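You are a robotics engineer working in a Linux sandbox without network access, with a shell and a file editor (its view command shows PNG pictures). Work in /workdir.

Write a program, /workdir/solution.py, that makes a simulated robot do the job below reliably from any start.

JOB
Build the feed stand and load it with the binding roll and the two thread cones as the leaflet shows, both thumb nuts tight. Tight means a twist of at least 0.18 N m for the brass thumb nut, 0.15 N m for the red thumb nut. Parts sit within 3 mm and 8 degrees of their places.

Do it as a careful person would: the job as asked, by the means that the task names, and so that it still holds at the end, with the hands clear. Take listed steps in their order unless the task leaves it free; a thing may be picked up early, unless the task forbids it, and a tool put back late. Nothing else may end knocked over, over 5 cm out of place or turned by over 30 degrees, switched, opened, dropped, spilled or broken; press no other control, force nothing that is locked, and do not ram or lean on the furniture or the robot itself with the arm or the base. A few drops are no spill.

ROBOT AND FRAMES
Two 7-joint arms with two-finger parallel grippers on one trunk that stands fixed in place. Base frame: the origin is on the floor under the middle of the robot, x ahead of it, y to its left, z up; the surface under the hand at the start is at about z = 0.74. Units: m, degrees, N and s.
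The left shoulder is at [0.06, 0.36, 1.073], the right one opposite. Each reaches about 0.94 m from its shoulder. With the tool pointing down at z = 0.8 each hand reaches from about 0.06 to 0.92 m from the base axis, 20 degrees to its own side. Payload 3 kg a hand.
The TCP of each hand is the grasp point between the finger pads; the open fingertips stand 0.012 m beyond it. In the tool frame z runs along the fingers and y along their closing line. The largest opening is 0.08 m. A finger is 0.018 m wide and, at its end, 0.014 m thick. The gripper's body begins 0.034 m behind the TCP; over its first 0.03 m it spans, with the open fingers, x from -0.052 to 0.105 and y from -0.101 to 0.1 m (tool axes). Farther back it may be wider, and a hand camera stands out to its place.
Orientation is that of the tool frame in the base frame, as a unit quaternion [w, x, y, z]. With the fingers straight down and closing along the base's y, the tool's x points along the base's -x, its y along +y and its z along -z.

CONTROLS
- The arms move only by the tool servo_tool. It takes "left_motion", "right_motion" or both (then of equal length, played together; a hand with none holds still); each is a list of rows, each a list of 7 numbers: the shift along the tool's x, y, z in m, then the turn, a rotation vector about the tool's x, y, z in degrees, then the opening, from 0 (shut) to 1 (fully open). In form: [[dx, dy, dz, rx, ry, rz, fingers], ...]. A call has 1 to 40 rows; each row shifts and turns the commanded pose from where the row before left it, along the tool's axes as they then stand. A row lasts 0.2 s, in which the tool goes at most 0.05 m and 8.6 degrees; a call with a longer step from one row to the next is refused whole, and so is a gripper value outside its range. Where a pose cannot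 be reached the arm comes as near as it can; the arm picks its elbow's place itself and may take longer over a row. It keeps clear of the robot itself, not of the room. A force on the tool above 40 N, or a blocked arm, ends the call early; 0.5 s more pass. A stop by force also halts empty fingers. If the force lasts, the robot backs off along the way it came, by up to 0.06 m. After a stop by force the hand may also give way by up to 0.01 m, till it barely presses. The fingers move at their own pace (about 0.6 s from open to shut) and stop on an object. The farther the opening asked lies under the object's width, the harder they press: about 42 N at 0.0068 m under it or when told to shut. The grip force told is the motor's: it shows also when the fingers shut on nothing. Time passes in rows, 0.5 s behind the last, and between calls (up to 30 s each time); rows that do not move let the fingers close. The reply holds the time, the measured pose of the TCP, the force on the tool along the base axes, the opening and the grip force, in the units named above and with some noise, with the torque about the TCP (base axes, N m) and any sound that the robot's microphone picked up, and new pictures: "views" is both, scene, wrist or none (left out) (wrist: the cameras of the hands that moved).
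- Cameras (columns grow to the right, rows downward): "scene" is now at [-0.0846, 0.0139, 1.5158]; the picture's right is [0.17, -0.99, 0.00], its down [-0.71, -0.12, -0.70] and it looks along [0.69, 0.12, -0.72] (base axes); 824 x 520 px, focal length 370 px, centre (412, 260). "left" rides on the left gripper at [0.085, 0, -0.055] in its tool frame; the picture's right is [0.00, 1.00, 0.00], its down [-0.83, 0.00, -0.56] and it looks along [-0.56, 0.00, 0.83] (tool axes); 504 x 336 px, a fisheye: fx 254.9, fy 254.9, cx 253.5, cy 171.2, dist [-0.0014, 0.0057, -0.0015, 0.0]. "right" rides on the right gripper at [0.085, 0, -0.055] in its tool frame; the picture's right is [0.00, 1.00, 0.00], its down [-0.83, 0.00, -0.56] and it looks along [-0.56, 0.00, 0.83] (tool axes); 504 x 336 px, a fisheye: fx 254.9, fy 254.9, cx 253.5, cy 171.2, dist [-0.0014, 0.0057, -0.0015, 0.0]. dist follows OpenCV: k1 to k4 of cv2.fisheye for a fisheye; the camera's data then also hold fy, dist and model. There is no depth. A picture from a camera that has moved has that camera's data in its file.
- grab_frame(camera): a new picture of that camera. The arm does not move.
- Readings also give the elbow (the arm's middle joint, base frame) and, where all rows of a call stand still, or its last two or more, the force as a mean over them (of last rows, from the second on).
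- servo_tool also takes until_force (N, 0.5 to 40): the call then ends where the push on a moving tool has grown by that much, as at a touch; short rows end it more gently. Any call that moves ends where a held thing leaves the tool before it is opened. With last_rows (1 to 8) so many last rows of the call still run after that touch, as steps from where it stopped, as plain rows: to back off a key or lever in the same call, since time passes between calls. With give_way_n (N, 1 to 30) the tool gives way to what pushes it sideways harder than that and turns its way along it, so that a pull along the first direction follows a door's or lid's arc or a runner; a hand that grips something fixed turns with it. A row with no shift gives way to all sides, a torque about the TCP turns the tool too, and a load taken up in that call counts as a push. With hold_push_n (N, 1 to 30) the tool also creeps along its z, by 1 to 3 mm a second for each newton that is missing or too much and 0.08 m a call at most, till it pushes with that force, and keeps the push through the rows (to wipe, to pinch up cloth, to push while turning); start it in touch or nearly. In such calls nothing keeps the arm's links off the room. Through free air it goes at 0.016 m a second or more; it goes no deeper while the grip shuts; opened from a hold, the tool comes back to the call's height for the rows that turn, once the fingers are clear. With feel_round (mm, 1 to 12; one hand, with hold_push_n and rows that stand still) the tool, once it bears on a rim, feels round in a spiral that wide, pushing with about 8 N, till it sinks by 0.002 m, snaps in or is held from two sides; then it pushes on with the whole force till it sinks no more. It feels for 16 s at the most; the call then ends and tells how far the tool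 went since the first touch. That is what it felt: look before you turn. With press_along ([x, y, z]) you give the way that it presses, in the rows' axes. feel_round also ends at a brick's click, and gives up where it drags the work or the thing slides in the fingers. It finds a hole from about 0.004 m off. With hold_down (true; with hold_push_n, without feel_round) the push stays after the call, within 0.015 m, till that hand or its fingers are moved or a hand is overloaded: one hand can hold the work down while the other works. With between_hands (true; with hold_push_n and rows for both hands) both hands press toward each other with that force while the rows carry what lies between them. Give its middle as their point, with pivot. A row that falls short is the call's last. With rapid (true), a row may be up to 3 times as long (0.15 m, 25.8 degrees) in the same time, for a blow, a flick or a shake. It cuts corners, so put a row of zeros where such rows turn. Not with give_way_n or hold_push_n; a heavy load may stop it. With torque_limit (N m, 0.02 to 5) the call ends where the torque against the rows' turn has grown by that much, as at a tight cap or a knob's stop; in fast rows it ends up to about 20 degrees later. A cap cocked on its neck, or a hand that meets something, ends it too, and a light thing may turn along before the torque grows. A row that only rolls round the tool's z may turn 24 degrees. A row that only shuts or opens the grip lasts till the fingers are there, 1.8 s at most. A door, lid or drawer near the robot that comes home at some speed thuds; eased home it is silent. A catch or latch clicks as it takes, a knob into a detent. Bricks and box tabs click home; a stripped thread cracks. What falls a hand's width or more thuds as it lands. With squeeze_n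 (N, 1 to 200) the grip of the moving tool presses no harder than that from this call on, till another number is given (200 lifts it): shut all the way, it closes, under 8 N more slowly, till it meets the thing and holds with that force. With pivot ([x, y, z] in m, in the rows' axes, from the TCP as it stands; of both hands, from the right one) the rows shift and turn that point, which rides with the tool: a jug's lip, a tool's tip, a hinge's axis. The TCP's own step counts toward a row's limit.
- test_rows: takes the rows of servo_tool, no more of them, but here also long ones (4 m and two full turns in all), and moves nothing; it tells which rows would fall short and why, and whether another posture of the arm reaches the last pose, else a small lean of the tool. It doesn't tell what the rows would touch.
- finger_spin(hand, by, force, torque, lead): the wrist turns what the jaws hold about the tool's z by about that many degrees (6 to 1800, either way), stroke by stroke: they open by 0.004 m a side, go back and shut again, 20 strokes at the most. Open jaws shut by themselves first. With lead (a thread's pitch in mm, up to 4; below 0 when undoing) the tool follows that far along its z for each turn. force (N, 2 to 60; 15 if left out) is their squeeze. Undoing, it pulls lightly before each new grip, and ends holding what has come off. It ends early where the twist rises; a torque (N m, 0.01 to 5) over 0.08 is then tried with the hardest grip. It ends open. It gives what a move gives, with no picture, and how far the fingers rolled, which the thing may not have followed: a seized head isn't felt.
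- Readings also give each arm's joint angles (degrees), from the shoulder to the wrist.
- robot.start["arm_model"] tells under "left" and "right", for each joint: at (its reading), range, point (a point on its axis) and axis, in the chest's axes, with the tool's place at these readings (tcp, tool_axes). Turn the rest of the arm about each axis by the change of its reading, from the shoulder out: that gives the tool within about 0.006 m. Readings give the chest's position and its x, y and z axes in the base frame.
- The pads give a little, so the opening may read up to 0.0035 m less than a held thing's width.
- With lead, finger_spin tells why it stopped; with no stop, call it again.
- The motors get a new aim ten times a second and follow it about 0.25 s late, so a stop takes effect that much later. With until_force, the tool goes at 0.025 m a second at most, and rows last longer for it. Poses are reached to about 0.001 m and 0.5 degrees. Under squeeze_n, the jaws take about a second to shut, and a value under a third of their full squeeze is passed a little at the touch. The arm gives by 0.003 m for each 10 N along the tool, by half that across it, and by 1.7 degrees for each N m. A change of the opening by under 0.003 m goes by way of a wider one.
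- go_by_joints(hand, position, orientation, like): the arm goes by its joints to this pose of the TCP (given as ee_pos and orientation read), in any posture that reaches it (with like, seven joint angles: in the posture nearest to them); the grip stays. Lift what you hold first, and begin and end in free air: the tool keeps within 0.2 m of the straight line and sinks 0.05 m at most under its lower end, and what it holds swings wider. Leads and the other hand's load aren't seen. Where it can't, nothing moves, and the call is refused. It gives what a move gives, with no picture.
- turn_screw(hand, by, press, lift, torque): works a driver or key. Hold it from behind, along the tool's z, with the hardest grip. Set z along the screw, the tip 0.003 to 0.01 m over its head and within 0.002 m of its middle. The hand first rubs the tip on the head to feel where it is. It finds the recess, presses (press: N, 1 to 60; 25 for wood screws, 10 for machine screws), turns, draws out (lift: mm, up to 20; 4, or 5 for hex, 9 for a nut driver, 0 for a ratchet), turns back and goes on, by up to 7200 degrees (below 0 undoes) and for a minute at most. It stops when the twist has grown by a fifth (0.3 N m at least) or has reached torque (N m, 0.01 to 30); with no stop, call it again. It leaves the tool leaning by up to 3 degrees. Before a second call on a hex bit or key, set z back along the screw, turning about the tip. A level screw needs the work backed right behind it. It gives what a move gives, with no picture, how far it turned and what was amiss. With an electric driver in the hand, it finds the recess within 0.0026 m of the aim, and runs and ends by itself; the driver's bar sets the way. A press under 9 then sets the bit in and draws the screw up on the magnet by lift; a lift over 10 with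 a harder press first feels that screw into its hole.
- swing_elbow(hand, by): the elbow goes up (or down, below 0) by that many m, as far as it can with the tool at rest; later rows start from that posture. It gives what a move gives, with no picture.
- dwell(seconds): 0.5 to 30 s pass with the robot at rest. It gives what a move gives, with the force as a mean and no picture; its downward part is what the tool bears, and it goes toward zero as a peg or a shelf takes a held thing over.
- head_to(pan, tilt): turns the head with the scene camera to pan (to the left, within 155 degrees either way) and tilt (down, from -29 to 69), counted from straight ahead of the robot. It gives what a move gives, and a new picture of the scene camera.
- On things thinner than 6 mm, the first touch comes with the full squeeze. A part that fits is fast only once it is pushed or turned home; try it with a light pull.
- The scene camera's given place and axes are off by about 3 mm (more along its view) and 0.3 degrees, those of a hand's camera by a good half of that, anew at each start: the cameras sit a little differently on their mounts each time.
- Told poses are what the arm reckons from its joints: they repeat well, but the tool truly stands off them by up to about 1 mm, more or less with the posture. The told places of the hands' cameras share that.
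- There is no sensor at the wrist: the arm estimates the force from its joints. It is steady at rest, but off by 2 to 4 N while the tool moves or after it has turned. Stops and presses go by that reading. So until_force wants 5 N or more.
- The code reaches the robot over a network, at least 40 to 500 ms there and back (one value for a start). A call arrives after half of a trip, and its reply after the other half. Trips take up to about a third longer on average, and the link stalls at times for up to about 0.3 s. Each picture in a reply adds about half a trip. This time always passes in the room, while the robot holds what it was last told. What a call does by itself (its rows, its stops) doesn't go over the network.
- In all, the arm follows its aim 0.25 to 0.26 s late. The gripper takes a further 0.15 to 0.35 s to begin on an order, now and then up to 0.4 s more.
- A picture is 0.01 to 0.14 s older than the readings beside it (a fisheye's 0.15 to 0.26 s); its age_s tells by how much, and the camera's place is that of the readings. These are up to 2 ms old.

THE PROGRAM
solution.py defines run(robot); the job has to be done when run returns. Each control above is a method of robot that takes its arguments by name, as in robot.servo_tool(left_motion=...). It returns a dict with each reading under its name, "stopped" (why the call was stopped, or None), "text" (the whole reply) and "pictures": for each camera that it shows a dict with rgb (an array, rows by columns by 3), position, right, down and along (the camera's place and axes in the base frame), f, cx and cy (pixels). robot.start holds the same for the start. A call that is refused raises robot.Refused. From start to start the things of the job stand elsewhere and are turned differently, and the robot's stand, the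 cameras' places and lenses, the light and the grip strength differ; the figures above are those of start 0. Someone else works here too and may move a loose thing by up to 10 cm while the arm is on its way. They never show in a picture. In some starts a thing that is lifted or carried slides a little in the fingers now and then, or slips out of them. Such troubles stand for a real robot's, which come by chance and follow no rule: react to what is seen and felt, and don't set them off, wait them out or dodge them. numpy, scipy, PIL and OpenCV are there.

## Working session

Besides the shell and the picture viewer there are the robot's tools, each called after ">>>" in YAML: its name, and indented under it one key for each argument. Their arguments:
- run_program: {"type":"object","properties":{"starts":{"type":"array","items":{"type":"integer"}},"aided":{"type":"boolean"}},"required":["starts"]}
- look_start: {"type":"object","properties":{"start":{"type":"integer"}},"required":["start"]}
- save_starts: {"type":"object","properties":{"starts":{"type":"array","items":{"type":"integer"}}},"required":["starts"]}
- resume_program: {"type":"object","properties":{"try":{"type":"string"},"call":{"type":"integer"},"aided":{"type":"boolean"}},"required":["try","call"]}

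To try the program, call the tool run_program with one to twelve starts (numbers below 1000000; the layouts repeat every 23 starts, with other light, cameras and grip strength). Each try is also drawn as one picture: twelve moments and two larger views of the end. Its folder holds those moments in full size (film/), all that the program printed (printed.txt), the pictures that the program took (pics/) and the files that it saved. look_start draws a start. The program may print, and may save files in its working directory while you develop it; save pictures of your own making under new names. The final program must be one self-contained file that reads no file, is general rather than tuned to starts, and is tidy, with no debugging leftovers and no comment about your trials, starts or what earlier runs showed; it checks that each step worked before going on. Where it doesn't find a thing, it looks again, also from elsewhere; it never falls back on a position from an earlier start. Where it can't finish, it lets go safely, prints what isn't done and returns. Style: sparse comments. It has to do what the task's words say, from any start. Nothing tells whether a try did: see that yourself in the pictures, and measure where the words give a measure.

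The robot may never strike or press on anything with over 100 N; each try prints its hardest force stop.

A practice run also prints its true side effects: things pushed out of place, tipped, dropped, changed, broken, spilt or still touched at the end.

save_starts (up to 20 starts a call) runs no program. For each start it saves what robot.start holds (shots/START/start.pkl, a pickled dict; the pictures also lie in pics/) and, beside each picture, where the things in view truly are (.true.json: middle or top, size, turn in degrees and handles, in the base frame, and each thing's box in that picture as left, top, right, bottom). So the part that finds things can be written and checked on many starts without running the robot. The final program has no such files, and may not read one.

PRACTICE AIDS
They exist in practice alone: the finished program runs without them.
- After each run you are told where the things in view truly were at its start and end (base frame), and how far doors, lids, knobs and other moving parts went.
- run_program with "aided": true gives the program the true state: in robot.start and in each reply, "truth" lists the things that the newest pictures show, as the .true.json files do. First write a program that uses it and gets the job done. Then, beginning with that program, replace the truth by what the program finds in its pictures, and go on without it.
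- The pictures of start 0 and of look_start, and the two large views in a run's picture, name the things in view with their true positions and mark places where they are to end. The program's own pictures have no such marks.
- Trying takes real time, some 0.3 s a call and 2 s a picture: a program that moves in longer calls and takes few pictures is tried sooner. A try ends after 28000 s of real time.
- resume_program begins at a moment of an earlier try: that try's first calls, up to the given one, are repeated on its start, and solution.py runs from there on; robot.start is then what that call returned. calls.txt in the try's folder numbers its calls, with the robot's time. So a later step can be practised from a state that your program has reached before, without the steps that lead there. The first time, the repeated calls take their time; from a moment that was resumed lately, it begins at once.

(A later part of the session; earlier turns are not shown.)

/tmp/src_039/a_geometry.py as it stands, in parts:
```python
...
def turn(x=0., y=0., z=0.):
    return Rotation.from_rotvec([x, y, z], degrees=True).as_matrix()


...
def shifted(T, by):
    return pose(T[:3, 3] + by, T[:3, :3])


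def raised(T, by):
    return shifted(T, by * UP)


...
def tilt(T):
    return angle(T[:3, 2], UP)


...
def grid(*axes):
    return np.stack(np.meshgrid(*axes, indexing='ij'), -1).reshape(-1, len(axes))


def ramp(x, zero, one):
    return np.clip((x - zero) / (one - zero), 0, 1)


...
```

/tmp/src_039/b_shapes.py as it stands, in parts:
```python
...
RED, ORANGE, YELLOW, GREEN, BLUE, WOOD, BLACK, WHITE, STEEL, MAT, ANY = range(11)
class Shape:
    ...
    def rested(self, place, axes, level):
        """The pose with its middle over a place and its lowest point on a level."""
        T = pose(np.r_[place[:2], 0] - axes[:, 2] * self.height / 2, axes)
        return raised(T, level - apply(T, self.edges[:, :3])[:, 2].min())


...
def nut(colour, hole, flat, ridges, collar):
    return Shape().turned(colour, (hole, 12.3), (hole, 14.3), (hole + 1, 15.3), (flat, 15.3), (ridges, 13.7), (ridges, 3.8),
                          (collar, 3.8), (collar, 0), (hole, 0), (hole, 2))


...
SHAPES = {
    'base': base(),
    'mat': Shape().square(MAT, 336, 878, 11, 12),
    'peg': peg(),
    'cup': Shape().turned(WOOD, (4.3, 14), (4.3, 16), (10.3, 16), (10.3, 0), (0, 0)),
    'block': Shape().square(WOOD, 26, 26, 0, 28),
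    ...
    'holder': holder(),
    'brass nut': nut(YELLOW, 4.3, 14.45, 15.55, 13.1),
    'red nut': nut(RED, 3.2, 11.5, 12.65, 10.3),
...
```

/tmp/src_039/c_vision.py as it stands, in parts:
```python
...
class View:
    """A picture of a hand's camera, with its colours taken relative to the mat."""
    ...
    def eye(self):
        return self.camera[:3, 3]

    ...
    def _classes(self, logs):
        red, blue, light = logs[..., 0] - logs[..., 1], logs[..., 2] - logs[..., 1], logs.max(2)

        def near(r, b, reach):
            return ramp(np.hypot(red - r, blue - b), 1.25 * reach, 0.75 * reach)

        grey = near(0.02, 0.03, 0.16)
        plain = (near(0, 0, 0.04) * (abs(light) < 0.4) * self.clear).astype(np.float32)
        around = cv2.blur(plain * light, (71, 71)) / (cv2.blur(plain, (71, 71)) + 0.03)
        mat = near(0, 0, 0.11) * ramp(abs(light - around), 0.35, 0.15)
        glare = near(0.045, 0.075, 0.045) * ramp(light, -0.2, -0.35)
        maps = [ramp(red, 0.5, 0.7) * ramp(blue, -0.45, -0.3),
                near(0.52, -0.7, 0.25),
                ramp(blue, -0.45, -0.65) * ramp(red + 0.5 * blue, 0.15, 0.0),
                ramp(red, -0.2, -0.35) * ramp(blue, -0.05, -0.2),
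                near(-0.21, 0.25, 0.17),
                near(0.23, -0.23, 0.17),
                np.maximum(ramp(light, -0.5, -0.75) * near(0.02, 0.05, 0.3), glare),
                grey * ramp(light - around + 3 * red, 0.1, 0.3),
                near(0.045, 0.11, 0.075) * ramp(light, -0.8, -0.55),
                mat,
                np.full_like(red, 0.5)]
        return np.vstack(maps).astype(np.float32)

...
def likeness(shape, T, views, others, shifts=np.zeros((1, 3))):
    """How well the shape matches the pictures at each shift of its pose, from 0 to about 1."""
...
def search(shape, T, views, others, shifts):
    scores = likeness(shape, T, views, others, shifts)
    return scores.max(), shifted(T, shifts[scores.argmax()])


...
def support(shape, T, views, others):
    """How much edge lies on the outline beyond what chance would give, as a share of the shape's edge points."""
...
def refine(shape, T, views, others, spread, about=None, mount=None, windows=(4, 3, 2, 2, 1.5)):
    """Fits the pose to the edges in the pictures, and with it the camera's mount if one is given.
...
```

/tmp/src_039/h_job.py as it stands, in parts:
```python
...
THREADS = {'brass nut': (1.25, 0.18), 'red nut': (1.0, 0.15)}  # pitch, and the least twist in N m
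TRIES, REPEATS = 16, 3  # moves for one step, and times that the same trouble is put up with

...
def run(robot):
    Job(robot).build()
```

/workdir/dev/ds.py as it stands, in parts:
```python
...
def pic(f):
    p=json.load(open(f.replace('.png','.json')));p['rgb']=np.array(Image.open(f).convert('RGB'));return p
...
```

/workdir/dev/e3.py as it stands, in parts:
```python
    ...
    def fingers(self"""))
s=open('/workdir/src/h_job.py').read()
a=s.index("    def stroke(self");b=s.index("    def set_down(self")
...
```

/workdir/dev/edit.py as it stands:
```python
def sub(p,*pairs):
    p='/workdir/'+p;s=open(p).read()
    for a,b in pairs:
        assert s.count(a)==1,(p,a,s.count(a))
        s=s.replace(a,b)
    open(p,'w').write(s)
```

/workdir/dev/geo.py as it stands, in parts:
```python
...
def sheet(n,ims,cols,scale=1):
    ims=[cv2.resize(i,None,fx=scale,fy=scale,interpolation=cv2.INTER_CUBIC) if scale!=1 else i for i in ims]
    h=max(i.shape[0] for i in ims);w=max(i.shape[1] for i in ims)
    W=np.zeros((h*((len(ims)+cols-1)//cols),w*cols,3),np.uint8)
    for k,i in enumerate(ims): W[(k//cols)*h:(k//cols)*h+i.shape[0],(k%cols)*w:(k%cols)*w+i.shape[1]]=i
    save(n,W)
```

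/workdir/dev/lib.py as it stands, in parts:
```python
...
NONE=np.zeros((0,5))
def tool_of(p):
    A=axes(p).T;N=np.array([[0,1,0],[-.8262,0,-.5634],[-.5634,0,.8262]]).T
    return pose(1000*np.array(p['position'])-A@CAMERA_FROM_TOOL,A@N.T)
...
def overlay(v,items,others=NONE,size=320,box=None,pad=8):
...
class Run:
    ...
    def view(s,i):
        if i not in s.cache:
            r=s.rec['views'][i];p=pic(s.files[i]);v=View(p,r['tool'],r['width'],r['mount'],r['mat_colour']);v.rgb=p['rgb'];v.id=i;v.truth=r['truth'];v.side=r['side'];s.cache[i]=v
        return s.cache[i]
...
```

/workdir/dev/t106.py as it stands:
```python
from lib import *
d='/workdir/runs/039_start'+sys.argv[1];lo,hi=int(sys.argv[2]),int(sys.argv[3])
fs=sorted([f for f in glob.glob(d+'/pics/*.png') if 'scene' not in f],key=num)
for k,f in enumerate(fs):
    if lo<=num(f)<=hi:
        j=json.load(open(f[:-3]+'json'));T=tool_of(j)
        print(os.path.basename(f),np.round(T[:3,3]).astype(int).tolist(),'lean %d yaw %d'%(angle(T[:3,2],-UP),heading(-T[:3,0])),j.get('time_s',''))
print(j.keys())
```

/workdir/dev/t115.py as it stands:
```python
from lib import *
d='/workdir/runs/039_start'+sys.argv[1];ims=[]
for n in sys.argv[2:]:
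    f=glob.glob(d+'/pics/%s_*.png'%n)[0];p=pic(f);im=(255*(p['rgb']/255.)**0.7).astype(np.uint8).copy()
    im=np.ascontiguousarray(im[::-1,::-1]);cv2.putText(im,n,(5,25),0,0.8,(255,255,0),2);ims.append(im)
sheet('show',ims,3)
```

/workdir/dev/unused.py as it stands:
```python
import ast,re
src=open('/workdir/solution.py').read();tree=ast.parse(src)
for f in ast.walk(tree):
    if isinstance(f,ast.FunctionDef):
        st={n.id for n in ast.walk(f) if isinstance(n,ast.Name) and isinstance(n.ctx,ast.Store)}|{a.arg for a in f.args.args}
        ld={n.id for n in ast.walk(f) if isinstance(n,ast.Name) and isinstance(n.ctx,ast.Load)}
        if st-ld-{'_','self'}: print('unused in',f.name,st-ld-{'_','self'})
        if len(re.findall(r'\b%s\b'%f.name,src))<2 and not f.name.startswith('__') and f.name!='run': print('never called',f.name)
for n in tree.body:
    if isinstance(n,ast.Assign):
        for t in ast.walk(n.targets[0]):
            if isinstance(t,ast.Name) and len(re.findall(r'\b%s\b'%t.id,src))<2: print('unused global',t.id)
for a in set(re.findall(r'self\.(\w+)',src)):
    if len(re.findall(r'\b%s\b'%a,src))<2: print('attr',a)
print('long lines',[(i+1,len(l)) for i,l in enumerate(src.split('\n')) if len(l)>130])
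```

```bash
cd /workdir; grep -n "def nut" -A12 src/b_shapes.py; python - <<'EOF'
from PIL import Image; import numpy as np
for n,(x,y) in (('171',(313,195)),('185',(314,195)),('174',(260,109)),('178',(195,50))):
    a=np.array(Image.open('/workdir/runs/039_start111/pics/%s_left.png'%n).convert('RGB')).astype(int)
    print(n,'median',np.median(a.reshape(-1,3),0),[a[y,x+k].tolist() for k in range(-26,27,4)])
EOF
grep -n "reshape(11\|range(11)" -r src dev/*.py | cut -c1-120 | head
```

```text
154:def nut(colour, hole, flat, ridges, collar):
155-    return Shape().turned(colour, (hole, 12.3), (hole, 14.3), (hole + 1, 15.3), (flat, 15.3), (ridges, 13.7), (ridges, 3.8),
156-                          (collar, 3.8), (collar, 0), (hole, 0), (hole, 2))
157-
158-
159-def flange(colour, hub, flat, height):
160-    return Shape().turned(colour, (4.3, height - 2), (4.3, height), (flat, height), (hub, height - hub + flat), (hub, 3.5),
161-                          (59.8, 3.5, 0.6), (59.8, 0, 0.6), (4.3, 0))
162-
163-
164-def plate():
165-    shape = Shape().turned(BLACK, (4.4, 0.5), (4.4, 3), (28, 3), (28, 8), (30, 8, 0.5), (30, 0, 0.8), (4.4, 0), (4.4, 0.5))
166-    shape.solid_to = 0
171 median [63. 65. 61.] [[131, 98, 66], [226, 207, 163], [241, 231, 219], [243, 236, 222], [246, 233, 204], [102, 68, 0], [92, 59, 0], [97, 68, 5], [119, 85, 43], [241, 233, 224], [239, 233, 224], [244, 237, 227], [237, 219, 180], [111, 82, 29]]
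185 median [71. 72. 68.] [[151, 114, 80], [225, 204, 157], [255, 247, 239], [255, 254, 247], [255, 249, 230], [126, 88, 7], [105, 72, 0], [109, 71, 0], [163, 133, 69], [255, 253, 245], [252, 248, 239], [255, 254, 246], [170, 140, 87], [128, 100, 42]]
174 median [95. 86. 77.] [[46, 45, 47], [69, 58, 48], [126, 97, 75], [110, 82, 61], [229, 217, 185], [235, 224, 177], [67, 41, 0], [61, 37, 0], [236, 230, 160], [229, 216, 153], [84, 63, 29], [121, 115, 107], [101, 98, 91], [105, 108, 101]]
178 median [137. 137. 123.] [[132, 105, 82], [129, 104, 80], [121, 95, 74], [120, 96, 68], [255, 244, 159], [255, 251, 159], [47, 19, 0], [61, 34, 0], [255, 230, 110], [255, 226, 108], [82, 59, 36], [74, 57, 44], [94, 76, 57], [111, 89, 69]]
src/b_shapes.py:4:RED, ORANGE, YELLOW, GREEN, BLUE, WOOD, BLACK, WHITE, STEEL, MAT, ANY = range(11)
dev/lib.py:29:    m=v.colours.reshape(11,*v.clear.shape)[:10].copy();m[8]*=0.6;m[9]*=0.5
dev/t83.py:10:        m=v.colours.reshape(11,*v.clear.shape);v.rgb=(255*np.dstack([m[STEEL],m[WHITE],m[MAT]*.5])**(1/.7)
```

```bash
cd /workdir; python - <<'EOF'
import sys; sys.path.insert(0,'dev')
from edit import sub
sub('src/b_shapes.py',("WHITE, STEEL, MAT, ANY = range(11)","WHITE, STEEL, MAT, ANY, BRASS = range(12)"),("nut(YELLOW, 4.3","nut(BRASS, 4.3"))
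sub('src/c_vision.py',("""        maps = [ramp(red, 0.5, 0.7) * ramp(blue, -0.45, -0.3),
                near(0.52, -0.7, 0.25),
                ramp(blue, -0.45, -0.65) * ramp(red + 0.5 * blue, 0.15, 0.0),
""","""        yellow = ramp(blue, -0.45, -0.65) * ramp(red + 0.5 * blue, 0.15, 0.0)
        glint = ramp(light, 0.25, 0.4) * ramp(red, 0.25, 0.15) * cv2.dilate(yellow, np.ones((25, 25)))
        maps = [ramp(red, 0.5, 0.7) * ramp(blue, -0.45, -0.3),
                near(0.52, -0.7, 0.25),
                yellow,
"""),("""                np.full_like(red, 0.5)]""","""                np.full_like(red, 0.5),
                np.maximum(yellow, glint)]"""))
EOF
sed -n 60,85p dev/lib.py; cd dev; cat > t116.py <<'EOF'
from lib import *
d='/workdir/runs/039_start111';new=SHAPES['brass nut'];old=nut(YELLOW,4.3,14.45,15.55,13.1);col=None;V={}
for n in ('006','007','171','172','174','175','178','185','198','217'):
    p=pic(d+'/pics/%s_left.png'%n);v=View(p,tool_of(p),80 if n not in('171','185','198','217') else 42,np.eye(4),col);col=v.mat_colour;v.rgb=p['rgb'];V[n]=v
line=np.arange(-40,41,2.)
far=[V[n] for n in('006','172','174','175','178')]
best=max((search(new,new.rested(np.array([535,165,0.]),turn(y=-a),z),far,NONE,grid(line,line,[0])) for a in (0,12,25) for z in (740,743,752)),key=first)
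T,_=refine(new,best[1],far,NONE,[4,4,3,6,6,8]);print(best[0],T[:3,3].round(1),tilt(T))
l=np.arange(-4.,5);ims=[]
for n,v in V.items():
    r=[]
    for sh in (old,new):
        _,U=search(sh,T,[v],NONE,grid(l,l,[0]));U,_=refine(sh,U,[v],NONE,[2,2,2,4,4,3]);r.append((round(likeness(sh,U,[v],NONE)[0],2),round(support(sh,U,[v],NONE),2),U[:3,3].round(1).tolist(),round(tilt(U))))
    print(n,*r);ims.append(overlay(v,[(new,U)],size=250))
    if n in('171','185'):
        w=v.rgb;v.rgb=255*np.dstack([v.colours.reshape(12,336,504)[k] for k in (BRASS,YELLOW,YELLOW)]);ims.append(overlay(v,[(new,U)],size=250,pad=30));v.rgb=w
sheet('show',ims,6)
EOF
OMP_NUM_THREADS=1 python t116.py | head -20
```

```text
            r=s.rec['views'][i]
            while k<len(fs) and (r['side'] not in fs[k] or np.linalg.norm(1000*np.array(json.load(open(fs[k][:-3]+'json'))['position'])-apply(r['tool'],[85,0,-55]))>4): k+=1
            if k<len(fs): s.files[i]=fs[k];k+=1
    def view(s,i):
        if i not in s.cache:
            r=s.rec['views'][i];p=pic(s.files[i]);v=View(p,r['tool'],r['width'],r['mount'],r['mat_colour']);v.rgb=p['rgb'];v.id=i;v.truth=r['truth'];v.side=r['side'];s.cache[i]=v
        return s.cache[i]
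def look_of(f): return SHAPES[f['name']]+SHAPES[STANDS[f['name']]] if f['standing'] else SHAPES[f['name']]
def raw(v,P,size=320,pad=8):
    uv=v.project(P);c=(uv.min(0)+uv.max(0))/2;h=(uv.max(0)-uv.min(0)).max()/2+pad;k=size/2/h
    M=np.array([[-k,0,size/2+k*c[0]],[0,-k,size/2+k*c[1]]])
    return cv2.warpAffine((255*(v.rgb/255.)**0.7).astype(np.uint8),M,(size,size),flags=cv2.INTER_CUBIC)
def job_of(n,call=None):
    S=Run(n).rec['states'];S=S[call if call is not None else max(S)];job=Job(Fake);b=job.bench
    b.base.T,b.mat,b.stands=S['base'],S['mat'],[Thing(*s) for s in S['stands']]
    for t,(T,st,se,k,last) in sorted(zip(b.parts,S['parts']),key=lambda x:-1 if x[1][3] is None else x[1][3]):
        t.T,t.standing,t.last=T,st,last;t.goal=None if k is None else job.goal(STEPS[k]);t.seated=se
    return job
def part(job,name,k=0): return [p for p in job.bench.parts if p.name==name][k]
0.8941753876382753 [538.8 168.1 744.1] 32.616494943658985
006 (np.float64(0.9), np.float64(0.18), [539.5, 168.0, 744.1], 35) (np.float64(0.9), np.float64(0.18), [539.5, 168.0, 744.1], 35)
007 (np.float64(0.7), np.float64(0.12), [539.2, 166.4, 744.6], 35) (np.float64(0.92), np.float64(0.18), [539.2, 166.6, 744.3], 36)
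171 (np.float64(0.49), np.float64(-0.02), [539.0, 171.4, 744.9], 34) (np.float64(0.83), np.float64(0.08), [538.0, 170.7, 744.5], 32)
172 (np.float64(0.87), np.float64(0.17), [542.8, 168.9, 743.6], 36) (np.float64(0.87), np.float64(0.17), [542.8, 168.8, 743.7], 36)
174 (np.float64(0.47), np.float64(-0.01), [537.5, 170.2, 745.0], 34) (np.float64(0.88), np.float64(0.15), [537.5, 169.2, 744.2], 34)
175 (np.float64(0.95), np.float64(0.14), [539.5, 173.3, 744.3], 34) (np.float64(0.95), np.float64(0.14), [539.5, 173.3, 744.3], 34)
178 (np.float64(0.69), np.float64(0.1), [539.2, 166.8, 744.7], 34) (np.float64(0.92), np.float64(0.18), [539.2, 166.9, 744.1], 35)
185 (np.float64(0.5), np.float64(-0.0), [538.7, 171.2, 744.5], 33) (np.float64(0.8), np.float64(0.09), [538.1, 169.9, 745.1], 33)
198 (np.float64(0.52), np.float64(-0.0), [538.5, 171.3, 744.4], 32) (np.float64(0.84), np.float64(0.1), [538.0, 170.7, 746.1], 34)
217 (np.float64(0.51), np.float64(-0.01), [538.5, 171.3, 744.6], 33) (np.float64(0.82), np.float64(0.09), [537.9, 170.3, 745.5], 33)
```

View /workdir/pics/show.png

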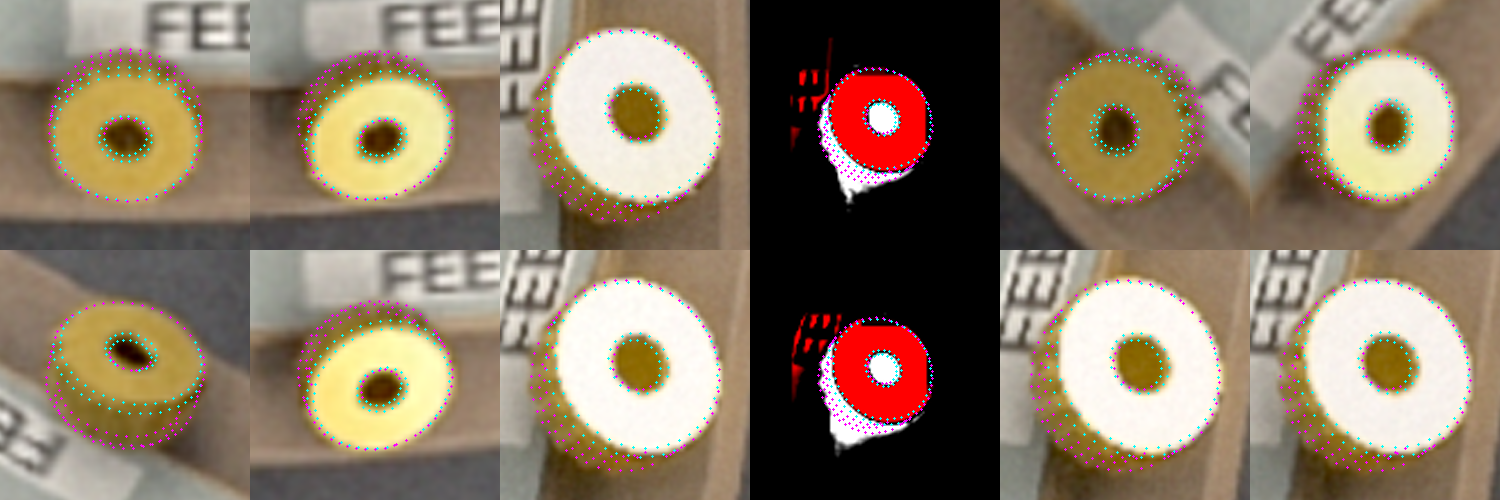

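```bash
cd /workdir; sed -i 's/np.ones((25, 25))/np.ones((35, 35))/' src/c_vision.py; cd dev; cat > t117.py <<'EOF'
from lib import *
import collections
new=SHAPES['brass nut'];old=nut(YELLOW,4.3,14.45,15.55,13.1);R=collections.defaultdict(list);line=np.arange(-1.5,1.6,.75)
for d in sorted(glob.glob('/workdir/runs/027_*')+glob.glob('/workdir/runs/032_*')):
    try: run=Run(os.path.basename(d))
    except Exception as e: print(d,e);continue
    for f in run.fits:
        if f['name']!='brass nut' or f['T'] is None: continue
        try: V=[run.view(i) for i in f['views']]
        except KeyError: continue
        o=f['others'];r=[]
        for sh in (old,new):
            _,T=max((search(sh,raised(f['T'],h),V,o,grid(line,line,line)) for h in (-6,-3,0,3,6)),key=first)
            U,share=refine(sh,raised(f['T'],T[2,3]-f['T'][2,3]),V,o,[.5,.5,2,.8,.8,2]);r.append((likeness(sh,U,V,o)[0],share,U[:3,3],likeness(sh,shifted(f['T'],[0,0,-22]),V,o)[0]))
        R[f['kind']].append((r[0][0],r[1][0]-r[0][0],r[1][1]-r[0][1],np.linalg.norm(r[0][2]-r[1][2]),r[1][3]-r[0][3]))
for k,a in R.items():
    a=np.array(a);print(k,len(a),'min',a.min(0).round(2),'mean',a.mean(0).round(2),'max',a.max(0).round(2))
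EOF
OMP_NUM_THREADS=1 timeout 170 python t117.py | head -20
```

```text
/workdir/runs/032_start46 [Errno 2] No such file or directory: '/workdir/runs/032_start46/rec.pkl'
/workdir/runs/032_start48 [Errno 2] No such file or directory: '/workdir/runs/032_start48/rec.pkl'
inspect 39 min [ 0.52 -0.   -0.01  0.   -0.  ] mean [0.86 0.02 0.01 0.08 0.01] max [0.93 0.33 0.22 1.78 0.12]
hold 16 min [ 0.44 -0.01 -0.01  0.   -0.  ] mean [0.78 0.01 0.01 0.02 0.  ] max [0.85 0.17 0.09 0.23 0.01]
onpost 73 min [ 0.39 -0.01 -0.03  0.   -0.  ] mean [ 0.74 -0.    0.    0.02  0.01] max [0.8  0.03 0.03 0.37 0.03]
```

View /workdir/runs/039_start110/film.png

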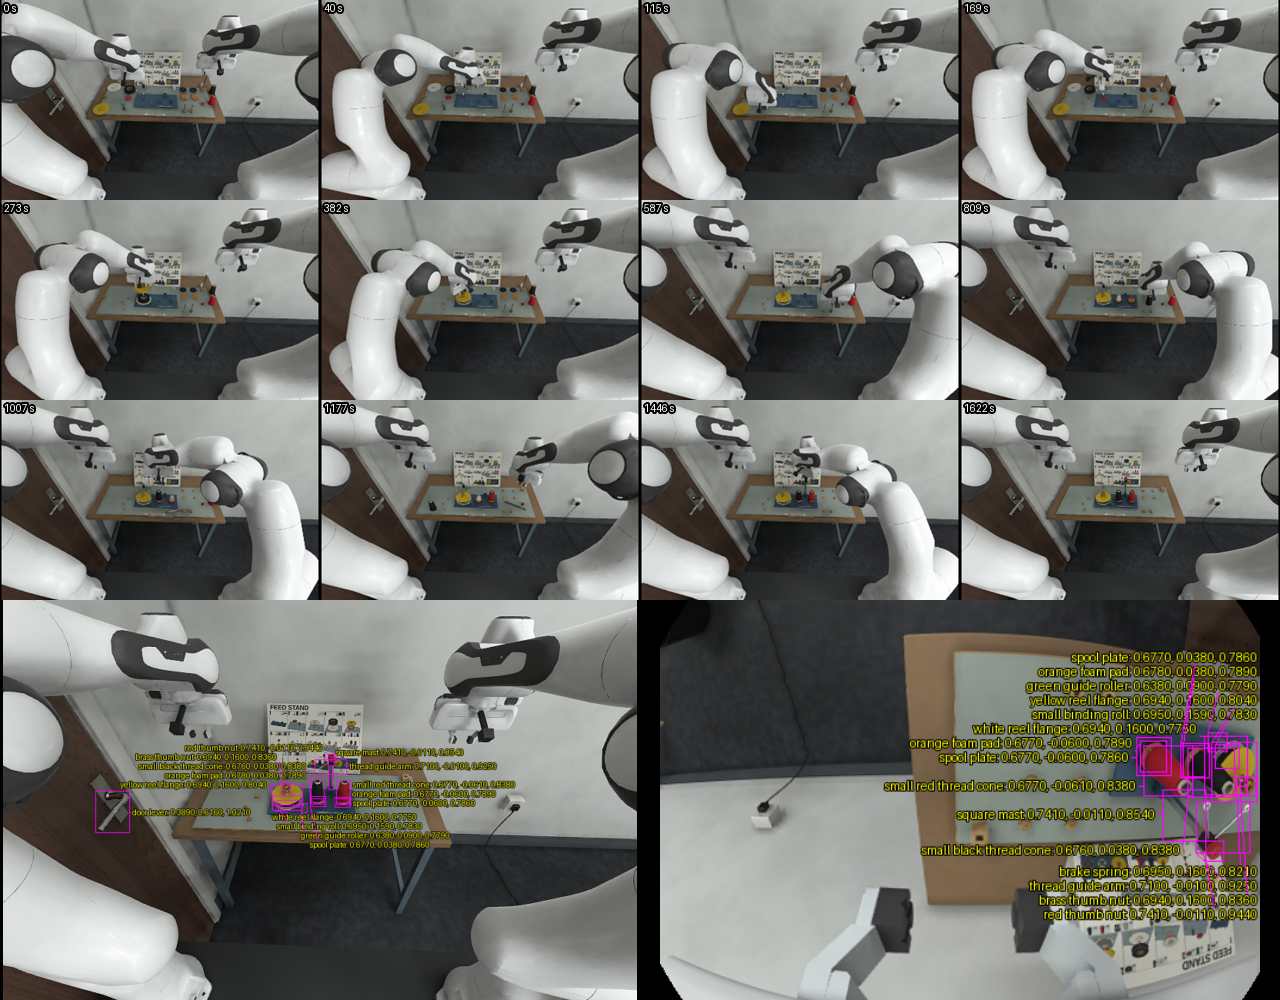

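```bash
cd /workdir/dev; OMP_NUM_THREADS=1 python t106.py 110 230 520 | awk '{printf "%s%s", $0, (NR%2?"  |  ":"\n")}' | head -80
```

```text
249_left.png [696, 159, 870] lean 0 yaw 50   |  252_right.png [594, -156, 891] lean 0 yaw 70 
253_right.png [593, -156, 850] lean 0 yaw 0   |  259_right.png [679, 37, 901] lean 0 yaw 0 
266_right.png [678, 37, 915] lean 0 yaw 0   |  268_right.png [594, -208, 892] lean 0 yaw 70 
269_right.png [594, -209, 850] lean 0 yaw 0   |  275_right.png [678, -60, 902] lean 0 yaw 0 
282_right.png [678, -62, 915] lean 0 yaw 0   |  283_right.png [837, -257, 840] lean 0 yaw 50 
284_right.png [836, -257, 798] lean 0 yaw 50   |  290_right.png [678, 37, 906] lean 0 yaw 109 
297_right.png [678, 38, 921] lean 0 yaw 110   |  298_right.png [837, -169, 841] lean 9 yaw 80 
299_right.png [836, -168, 797] lean 9 yaw 10   |  305_right.png [678, -61, 905] lean 9 yaw 90 
312_right.png [678, -62, 922] lean 9 yaw 90   |  313_right.png [748, -170, 840] lean 0 yaw 69 
314_right.png [748, -168, 797] lean 0 yaw 0   |  320_right.png [678, 37, 905] lean 0 yaw 89 
327_right.png [678, 37, 920] lean 0 yaw 90   |  328_right.png [748, -256, 840] lean 0 yaw 70 
329_right.png [748, -256, 798] lean 0 yaw 0   |  335_right.png [679, -60, 906] lean 0 yaw 39 
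342_right.png [678, -61, 921] lean 0 yaw 39   |  343_right.png [856, -88, 855] lean 18 yaw 91 
344_right.png [855, -88, 813] lean 18 yaw 20   |  349_right.png [679, 37, 931] lean 18 yaw 139 
357_right.png [678, 37, 943] lean 18 yaw 140   |  358_right.png [826, -424, 894] lean 1 yaw 89 
359_right.png [826, -422, 849] lean 1 yaw 20   |  364_right.png [676, -201, 883] lean 0 yaw 0 
370_right.png [676, -200, 896] lean 0 yaw 0   |  371_right.png [847, -339, 981] lean 0 yaw 68 
372_right.png [846, -338, 938] lean 0 yaw -1   |  377_right.png [622, -6, 1032] lean 0 yaw 0 
380_right.png [598, -22, 993] lean 0 yaw -37   |  381_right.png [596, -21, 993] lean 0 yaw 62 
382_right.png [597, -23, 993] lean 0 yaw 162   |  383_right.png [918, -354, 832] lean 21 yaw -48 
385_right.png [913, -353, 834] lean 21 yaw 101   |  386_right.png [912, -352, 792] lean 21 yaw 172 
392_right.png [792, -200, 825] lean 23 yaw 124   |  397_right.png [791, -199, 838] lean 23 yaw 124 
398_right.png [797, -205, 845] lean 43 yaw 12   |  399_right.png [799, -205, 802] lean 44 yaw -53 
404_right.png [684, -66, 915] lean 52 yaw 129   |  412_right.png [682, -65, 929] lean 52 yaw 129 
415_right.png [675, -200, 902] lean 0 yaw 69   |  416_right.png [676, -201, 860] lean 0 yaw 0 
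421_right.png [676, 37, 977] lean 0 yaw 0   |  428_right.png [678, 36, 989] lean 0 yaw 0 
430_right.png [682, -380, 903] lean 0 yaw 69   |  431_right.png [682, -377, 861] lean 0 yaw 0 
436_right.png [680, -60, 976] lean 0 yaw 0   |  443_right.png [679, -61, 991] lean 0 yaw 0 
444_right.png [582, -55, 843] lean 29 yaw 33   |  445_right.png [578, -56, 801] lean 28 yaw 101 
452_right.png [570, -114, 993] lean 0 yaw -44   |  453_right.png [569, -115, 993] lean 0 yaw 55 
454_right.png [570, -114, 993] lean 0 yaw 155   |  456_left.png [676, 37, 941] lean 0 yaw -70 
457_left.png [677, 35, 901] lean 1 yaw 0   |  462_left.png [595, 379, 884] lean 0 yaw 0 
468_left.png [596, 379, 896] lean 0 yaw 0   |  471_right.png [583, -54, 839] lean 28 yaw 33 
472_right.png [582, -52, 797] lean 27 yaw 106   |  482_right.png [626, -246, 994] lean 0 yaw -59 
483_right.png [628, -247, 993] lean 0 yaw 41   |  484_right.png [628, -246, 993] lean 0 yaw 141 
487_left.png [595, 379, 903] lean 0 yaw -69   |  488_left.png [595, 379, 860] lean 0 yaw 0 
493_left.png [680, 34, 976] lean 0 yaw 0   |  500_left.png [678, 36, 989] lean 0 yaw 0 
502_right.png [660, -237, 838] lean 28 yaw 133   |  503_right.png [660, -237, 797] lean 28 yaw 60 
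509_right.png [657, -237, 950] lean 28 yaw 62   |  512_right.png [625, -248, 994] lean 0 yaw -58 
513_right.png [624, -248, 993] lean 0 yaw 41   |  514_right.png [625, -249, 993] lean 0 yaw 141 
515_right.png [660, -233, 839] lean 28 yaw 133   |  516_right.png [660, -233, 797] lean 28 yaw 61 
dict_keys(['position', 'right', 'down', 'along', 'f', 'cx', 'cy', 'fy', 'dist', 'model', 'age_s'])  |  
```

```bash
cd /workdir/dev; python t115.py 110 372 377 380 445 472 482 503 509 516; sed -n '372,380p;472,482p;503,524p' ../runs/039_start110/calls.txt | tr '\n' ';' | cut -c1-1400; OMP_NUM_THREADS=1 python t106.py 110 516 545 | head
```

```text
372 996.9 s servo_tool;373 999.8 s servo_tool;374 1001.4 s servo_tool;375 1003.1 s servo_tool;376 1004.7 s servo_tool;377 1006.9 s servo_tool;378 1010.9 s servo_tool;379 1014.4 s servo_tool;380 1015.9 s servo_tool;472 1303.1 s servo_tool;473 1304.6 s servo_tool;474 1306.3 s servo_tool;475 1308.2 s servo_tool;476 1310.0 s servo_tool;477 1311.8 s servo_tool;478 1313.2 s servo_tool;479 1316.5 s servo_tool;480 1320.7 s servo_tool;481 1325.0 s servo_tool;482 1330.5 s servo_tool;503 1381.1 s servo_tool;504 1384.4 s servo_tool;505 1386.1 s servo_tool;506 1389.0 s servo_tool;507 1390.2 s servo_tool;508 1391.7 s servo_tool;509 1393.8 s servo_tool;510 1395.4 s servo_tool;511 1397.2 s servo_tool;512 1403.6 s servo_tool;513 1406.3 s servo_tool;514 1409.8 s servo_tool;515 1411.2 s servo_tool;516 1413.1 s servo_tool;517 1415.0 s servo_tool;518 1416.9 s servo_tool;519 1421.8 s servo_tool;520 1423.7 s servo_tool;521 1425.9 s servo_tool;522 1427.2 s servo_tool;523 1428.5 s servo_tool;524 1432.0 s servo_tool;
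516_right.png [660, -233, 797] lean 28 yaw 61 
521_right.png [596, -340, 934] lean 61 yaw -179 
526_right.png [596, -341, 912] lean 61 yaw -179 
527_right.png [587, -340, 981] lean 0 yaw 70 
528_right.png [586, -341, 938] lean 0 yaw 0 
536_right.png [557, -342, 994] lean 0 yaw -67 
537_right.png [556, -341, 993] lean 0 yaw 31 
538_right.png [556, -342, 993] lean 0 yaw 132 
540_right.png [587, -340, 980] lean 0 yaw 71 
541_right.png [587, -340, 938] lean 0 yaw 0 
```

View /workdir/pics/show.png

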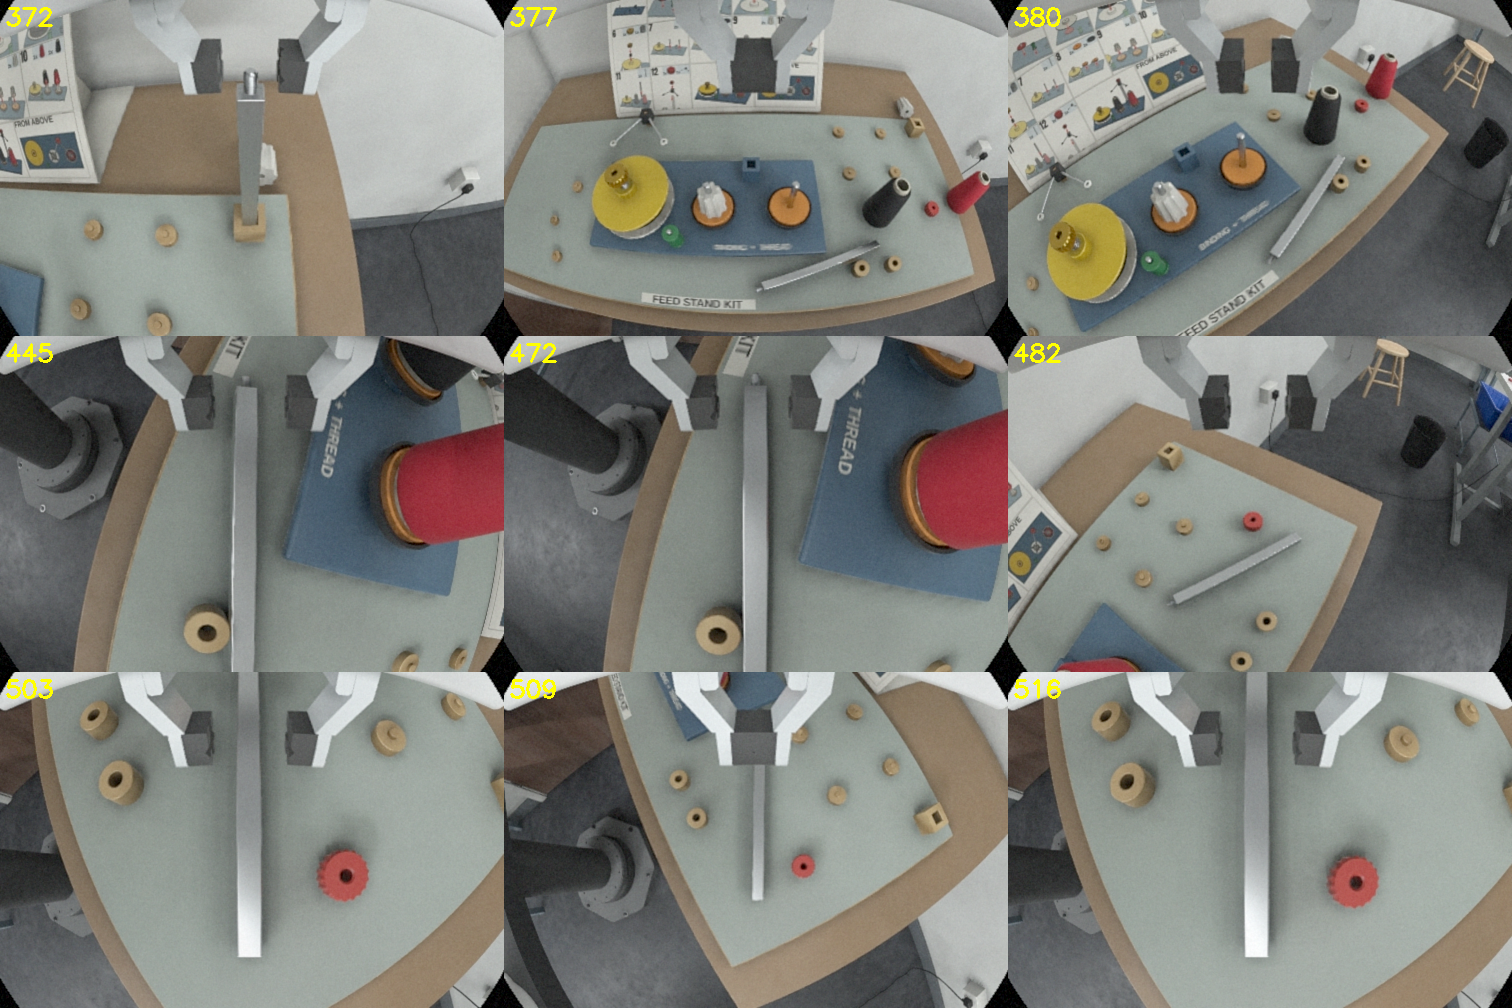

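```bash
cd /workdir; python - <<'EOF'
import sys; sys.path.insert(0,'dev')
from edit import sub
sub('src/h_job.py',("TRIES, REPEATS = 16, 3","TRIES, REPEATS = 16, 4"))
EOF
python build.py final; python dev/unused.py | head; diff /tmp/solution_039.py solution.py; cp solution.py /tmp/solution_040.py; rm -rf /tmp/src_040; cp -r src /tmp/src_040; grep -n "#" solution.py | grep -v -- "-----" | cut -c1-170 | head -20; cd dev; OMP_NUM_THREADS=1 timeout 100 python t10.py 19 | cut -c1-400 | head -8
```

```text
1906 lines
long lines []
94c94
< RED, ORANGE, YELLOW, GREEN, BLUE, WOOD, BLACK, WHITE, STEEL, MAT, ANY = range(11)
---
> RED, ORANGE, YELLOW, GREEN, BLUE, WOOD, BLACK, WHITE, STEEL, MAT, ANY, BRASS = range(12)
321c321
<     'brass nut': nut(YELLOW, 4.3, 14.45, 15.55, 13.1),
---
>     'brass nut': nut(BRASS, 4.3, 14.45, 15.55, 13.1),
434a435,436
>         yellow = ramp(blue, -0.45, -0.65) * ramp(red + 0.5 * blue, 0.15, 0.0)
>         glint = ramp(light, 0.25, 0.4) * ramp(red, 0.25, 0.15) * cv2.dilate(yellow, np.ones((35, 35)))
437c439
<                 ramp(blue, -0.45, -0.65) * ramp(red + 0.5 * blue, 0.15, 0.0),
---
>                 yellow,
445c447,448
<                 np.full_like(red, 0.5)]
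---
>                 np.full_like(red, 0.5),
>                 np.maximum(yellow, glint)]
1625c1628
< TRIES, REPEATS = 16, 3  # moves for one step, and times that the same trouble is put up with
---
> TRIES, REPEATS = 16, 4  # moves for one step, and times that the same trouble is put up with
333:CAMERA_FROM_TOOL = np.array([0, -39.2, -93.3])  # in the camera's axes
583:# What to look for: colour, radius and height of a blob.
595:# The furniture, from the middle of the mat's foot.
600:LETTERING = (-71, -130, 0), (-55, -10, 30)  # on the base
1084:# Width between the fingers, squeeze, and grips: height on the part and how far it lies beyond the grasp point.
1617:# Each step: the part, its post, the height of its foot over the base's foot, and the height at which it meets the post.
1627:THREADS = {'brass nut': (1.25, 0.18), 'red nut': (1.0, 0.15)}  # pitch, and the least twist in N m
1628:TRIES, REPEATS = 16, 4  # moves for one step, and times that the same trouble is put up with
```

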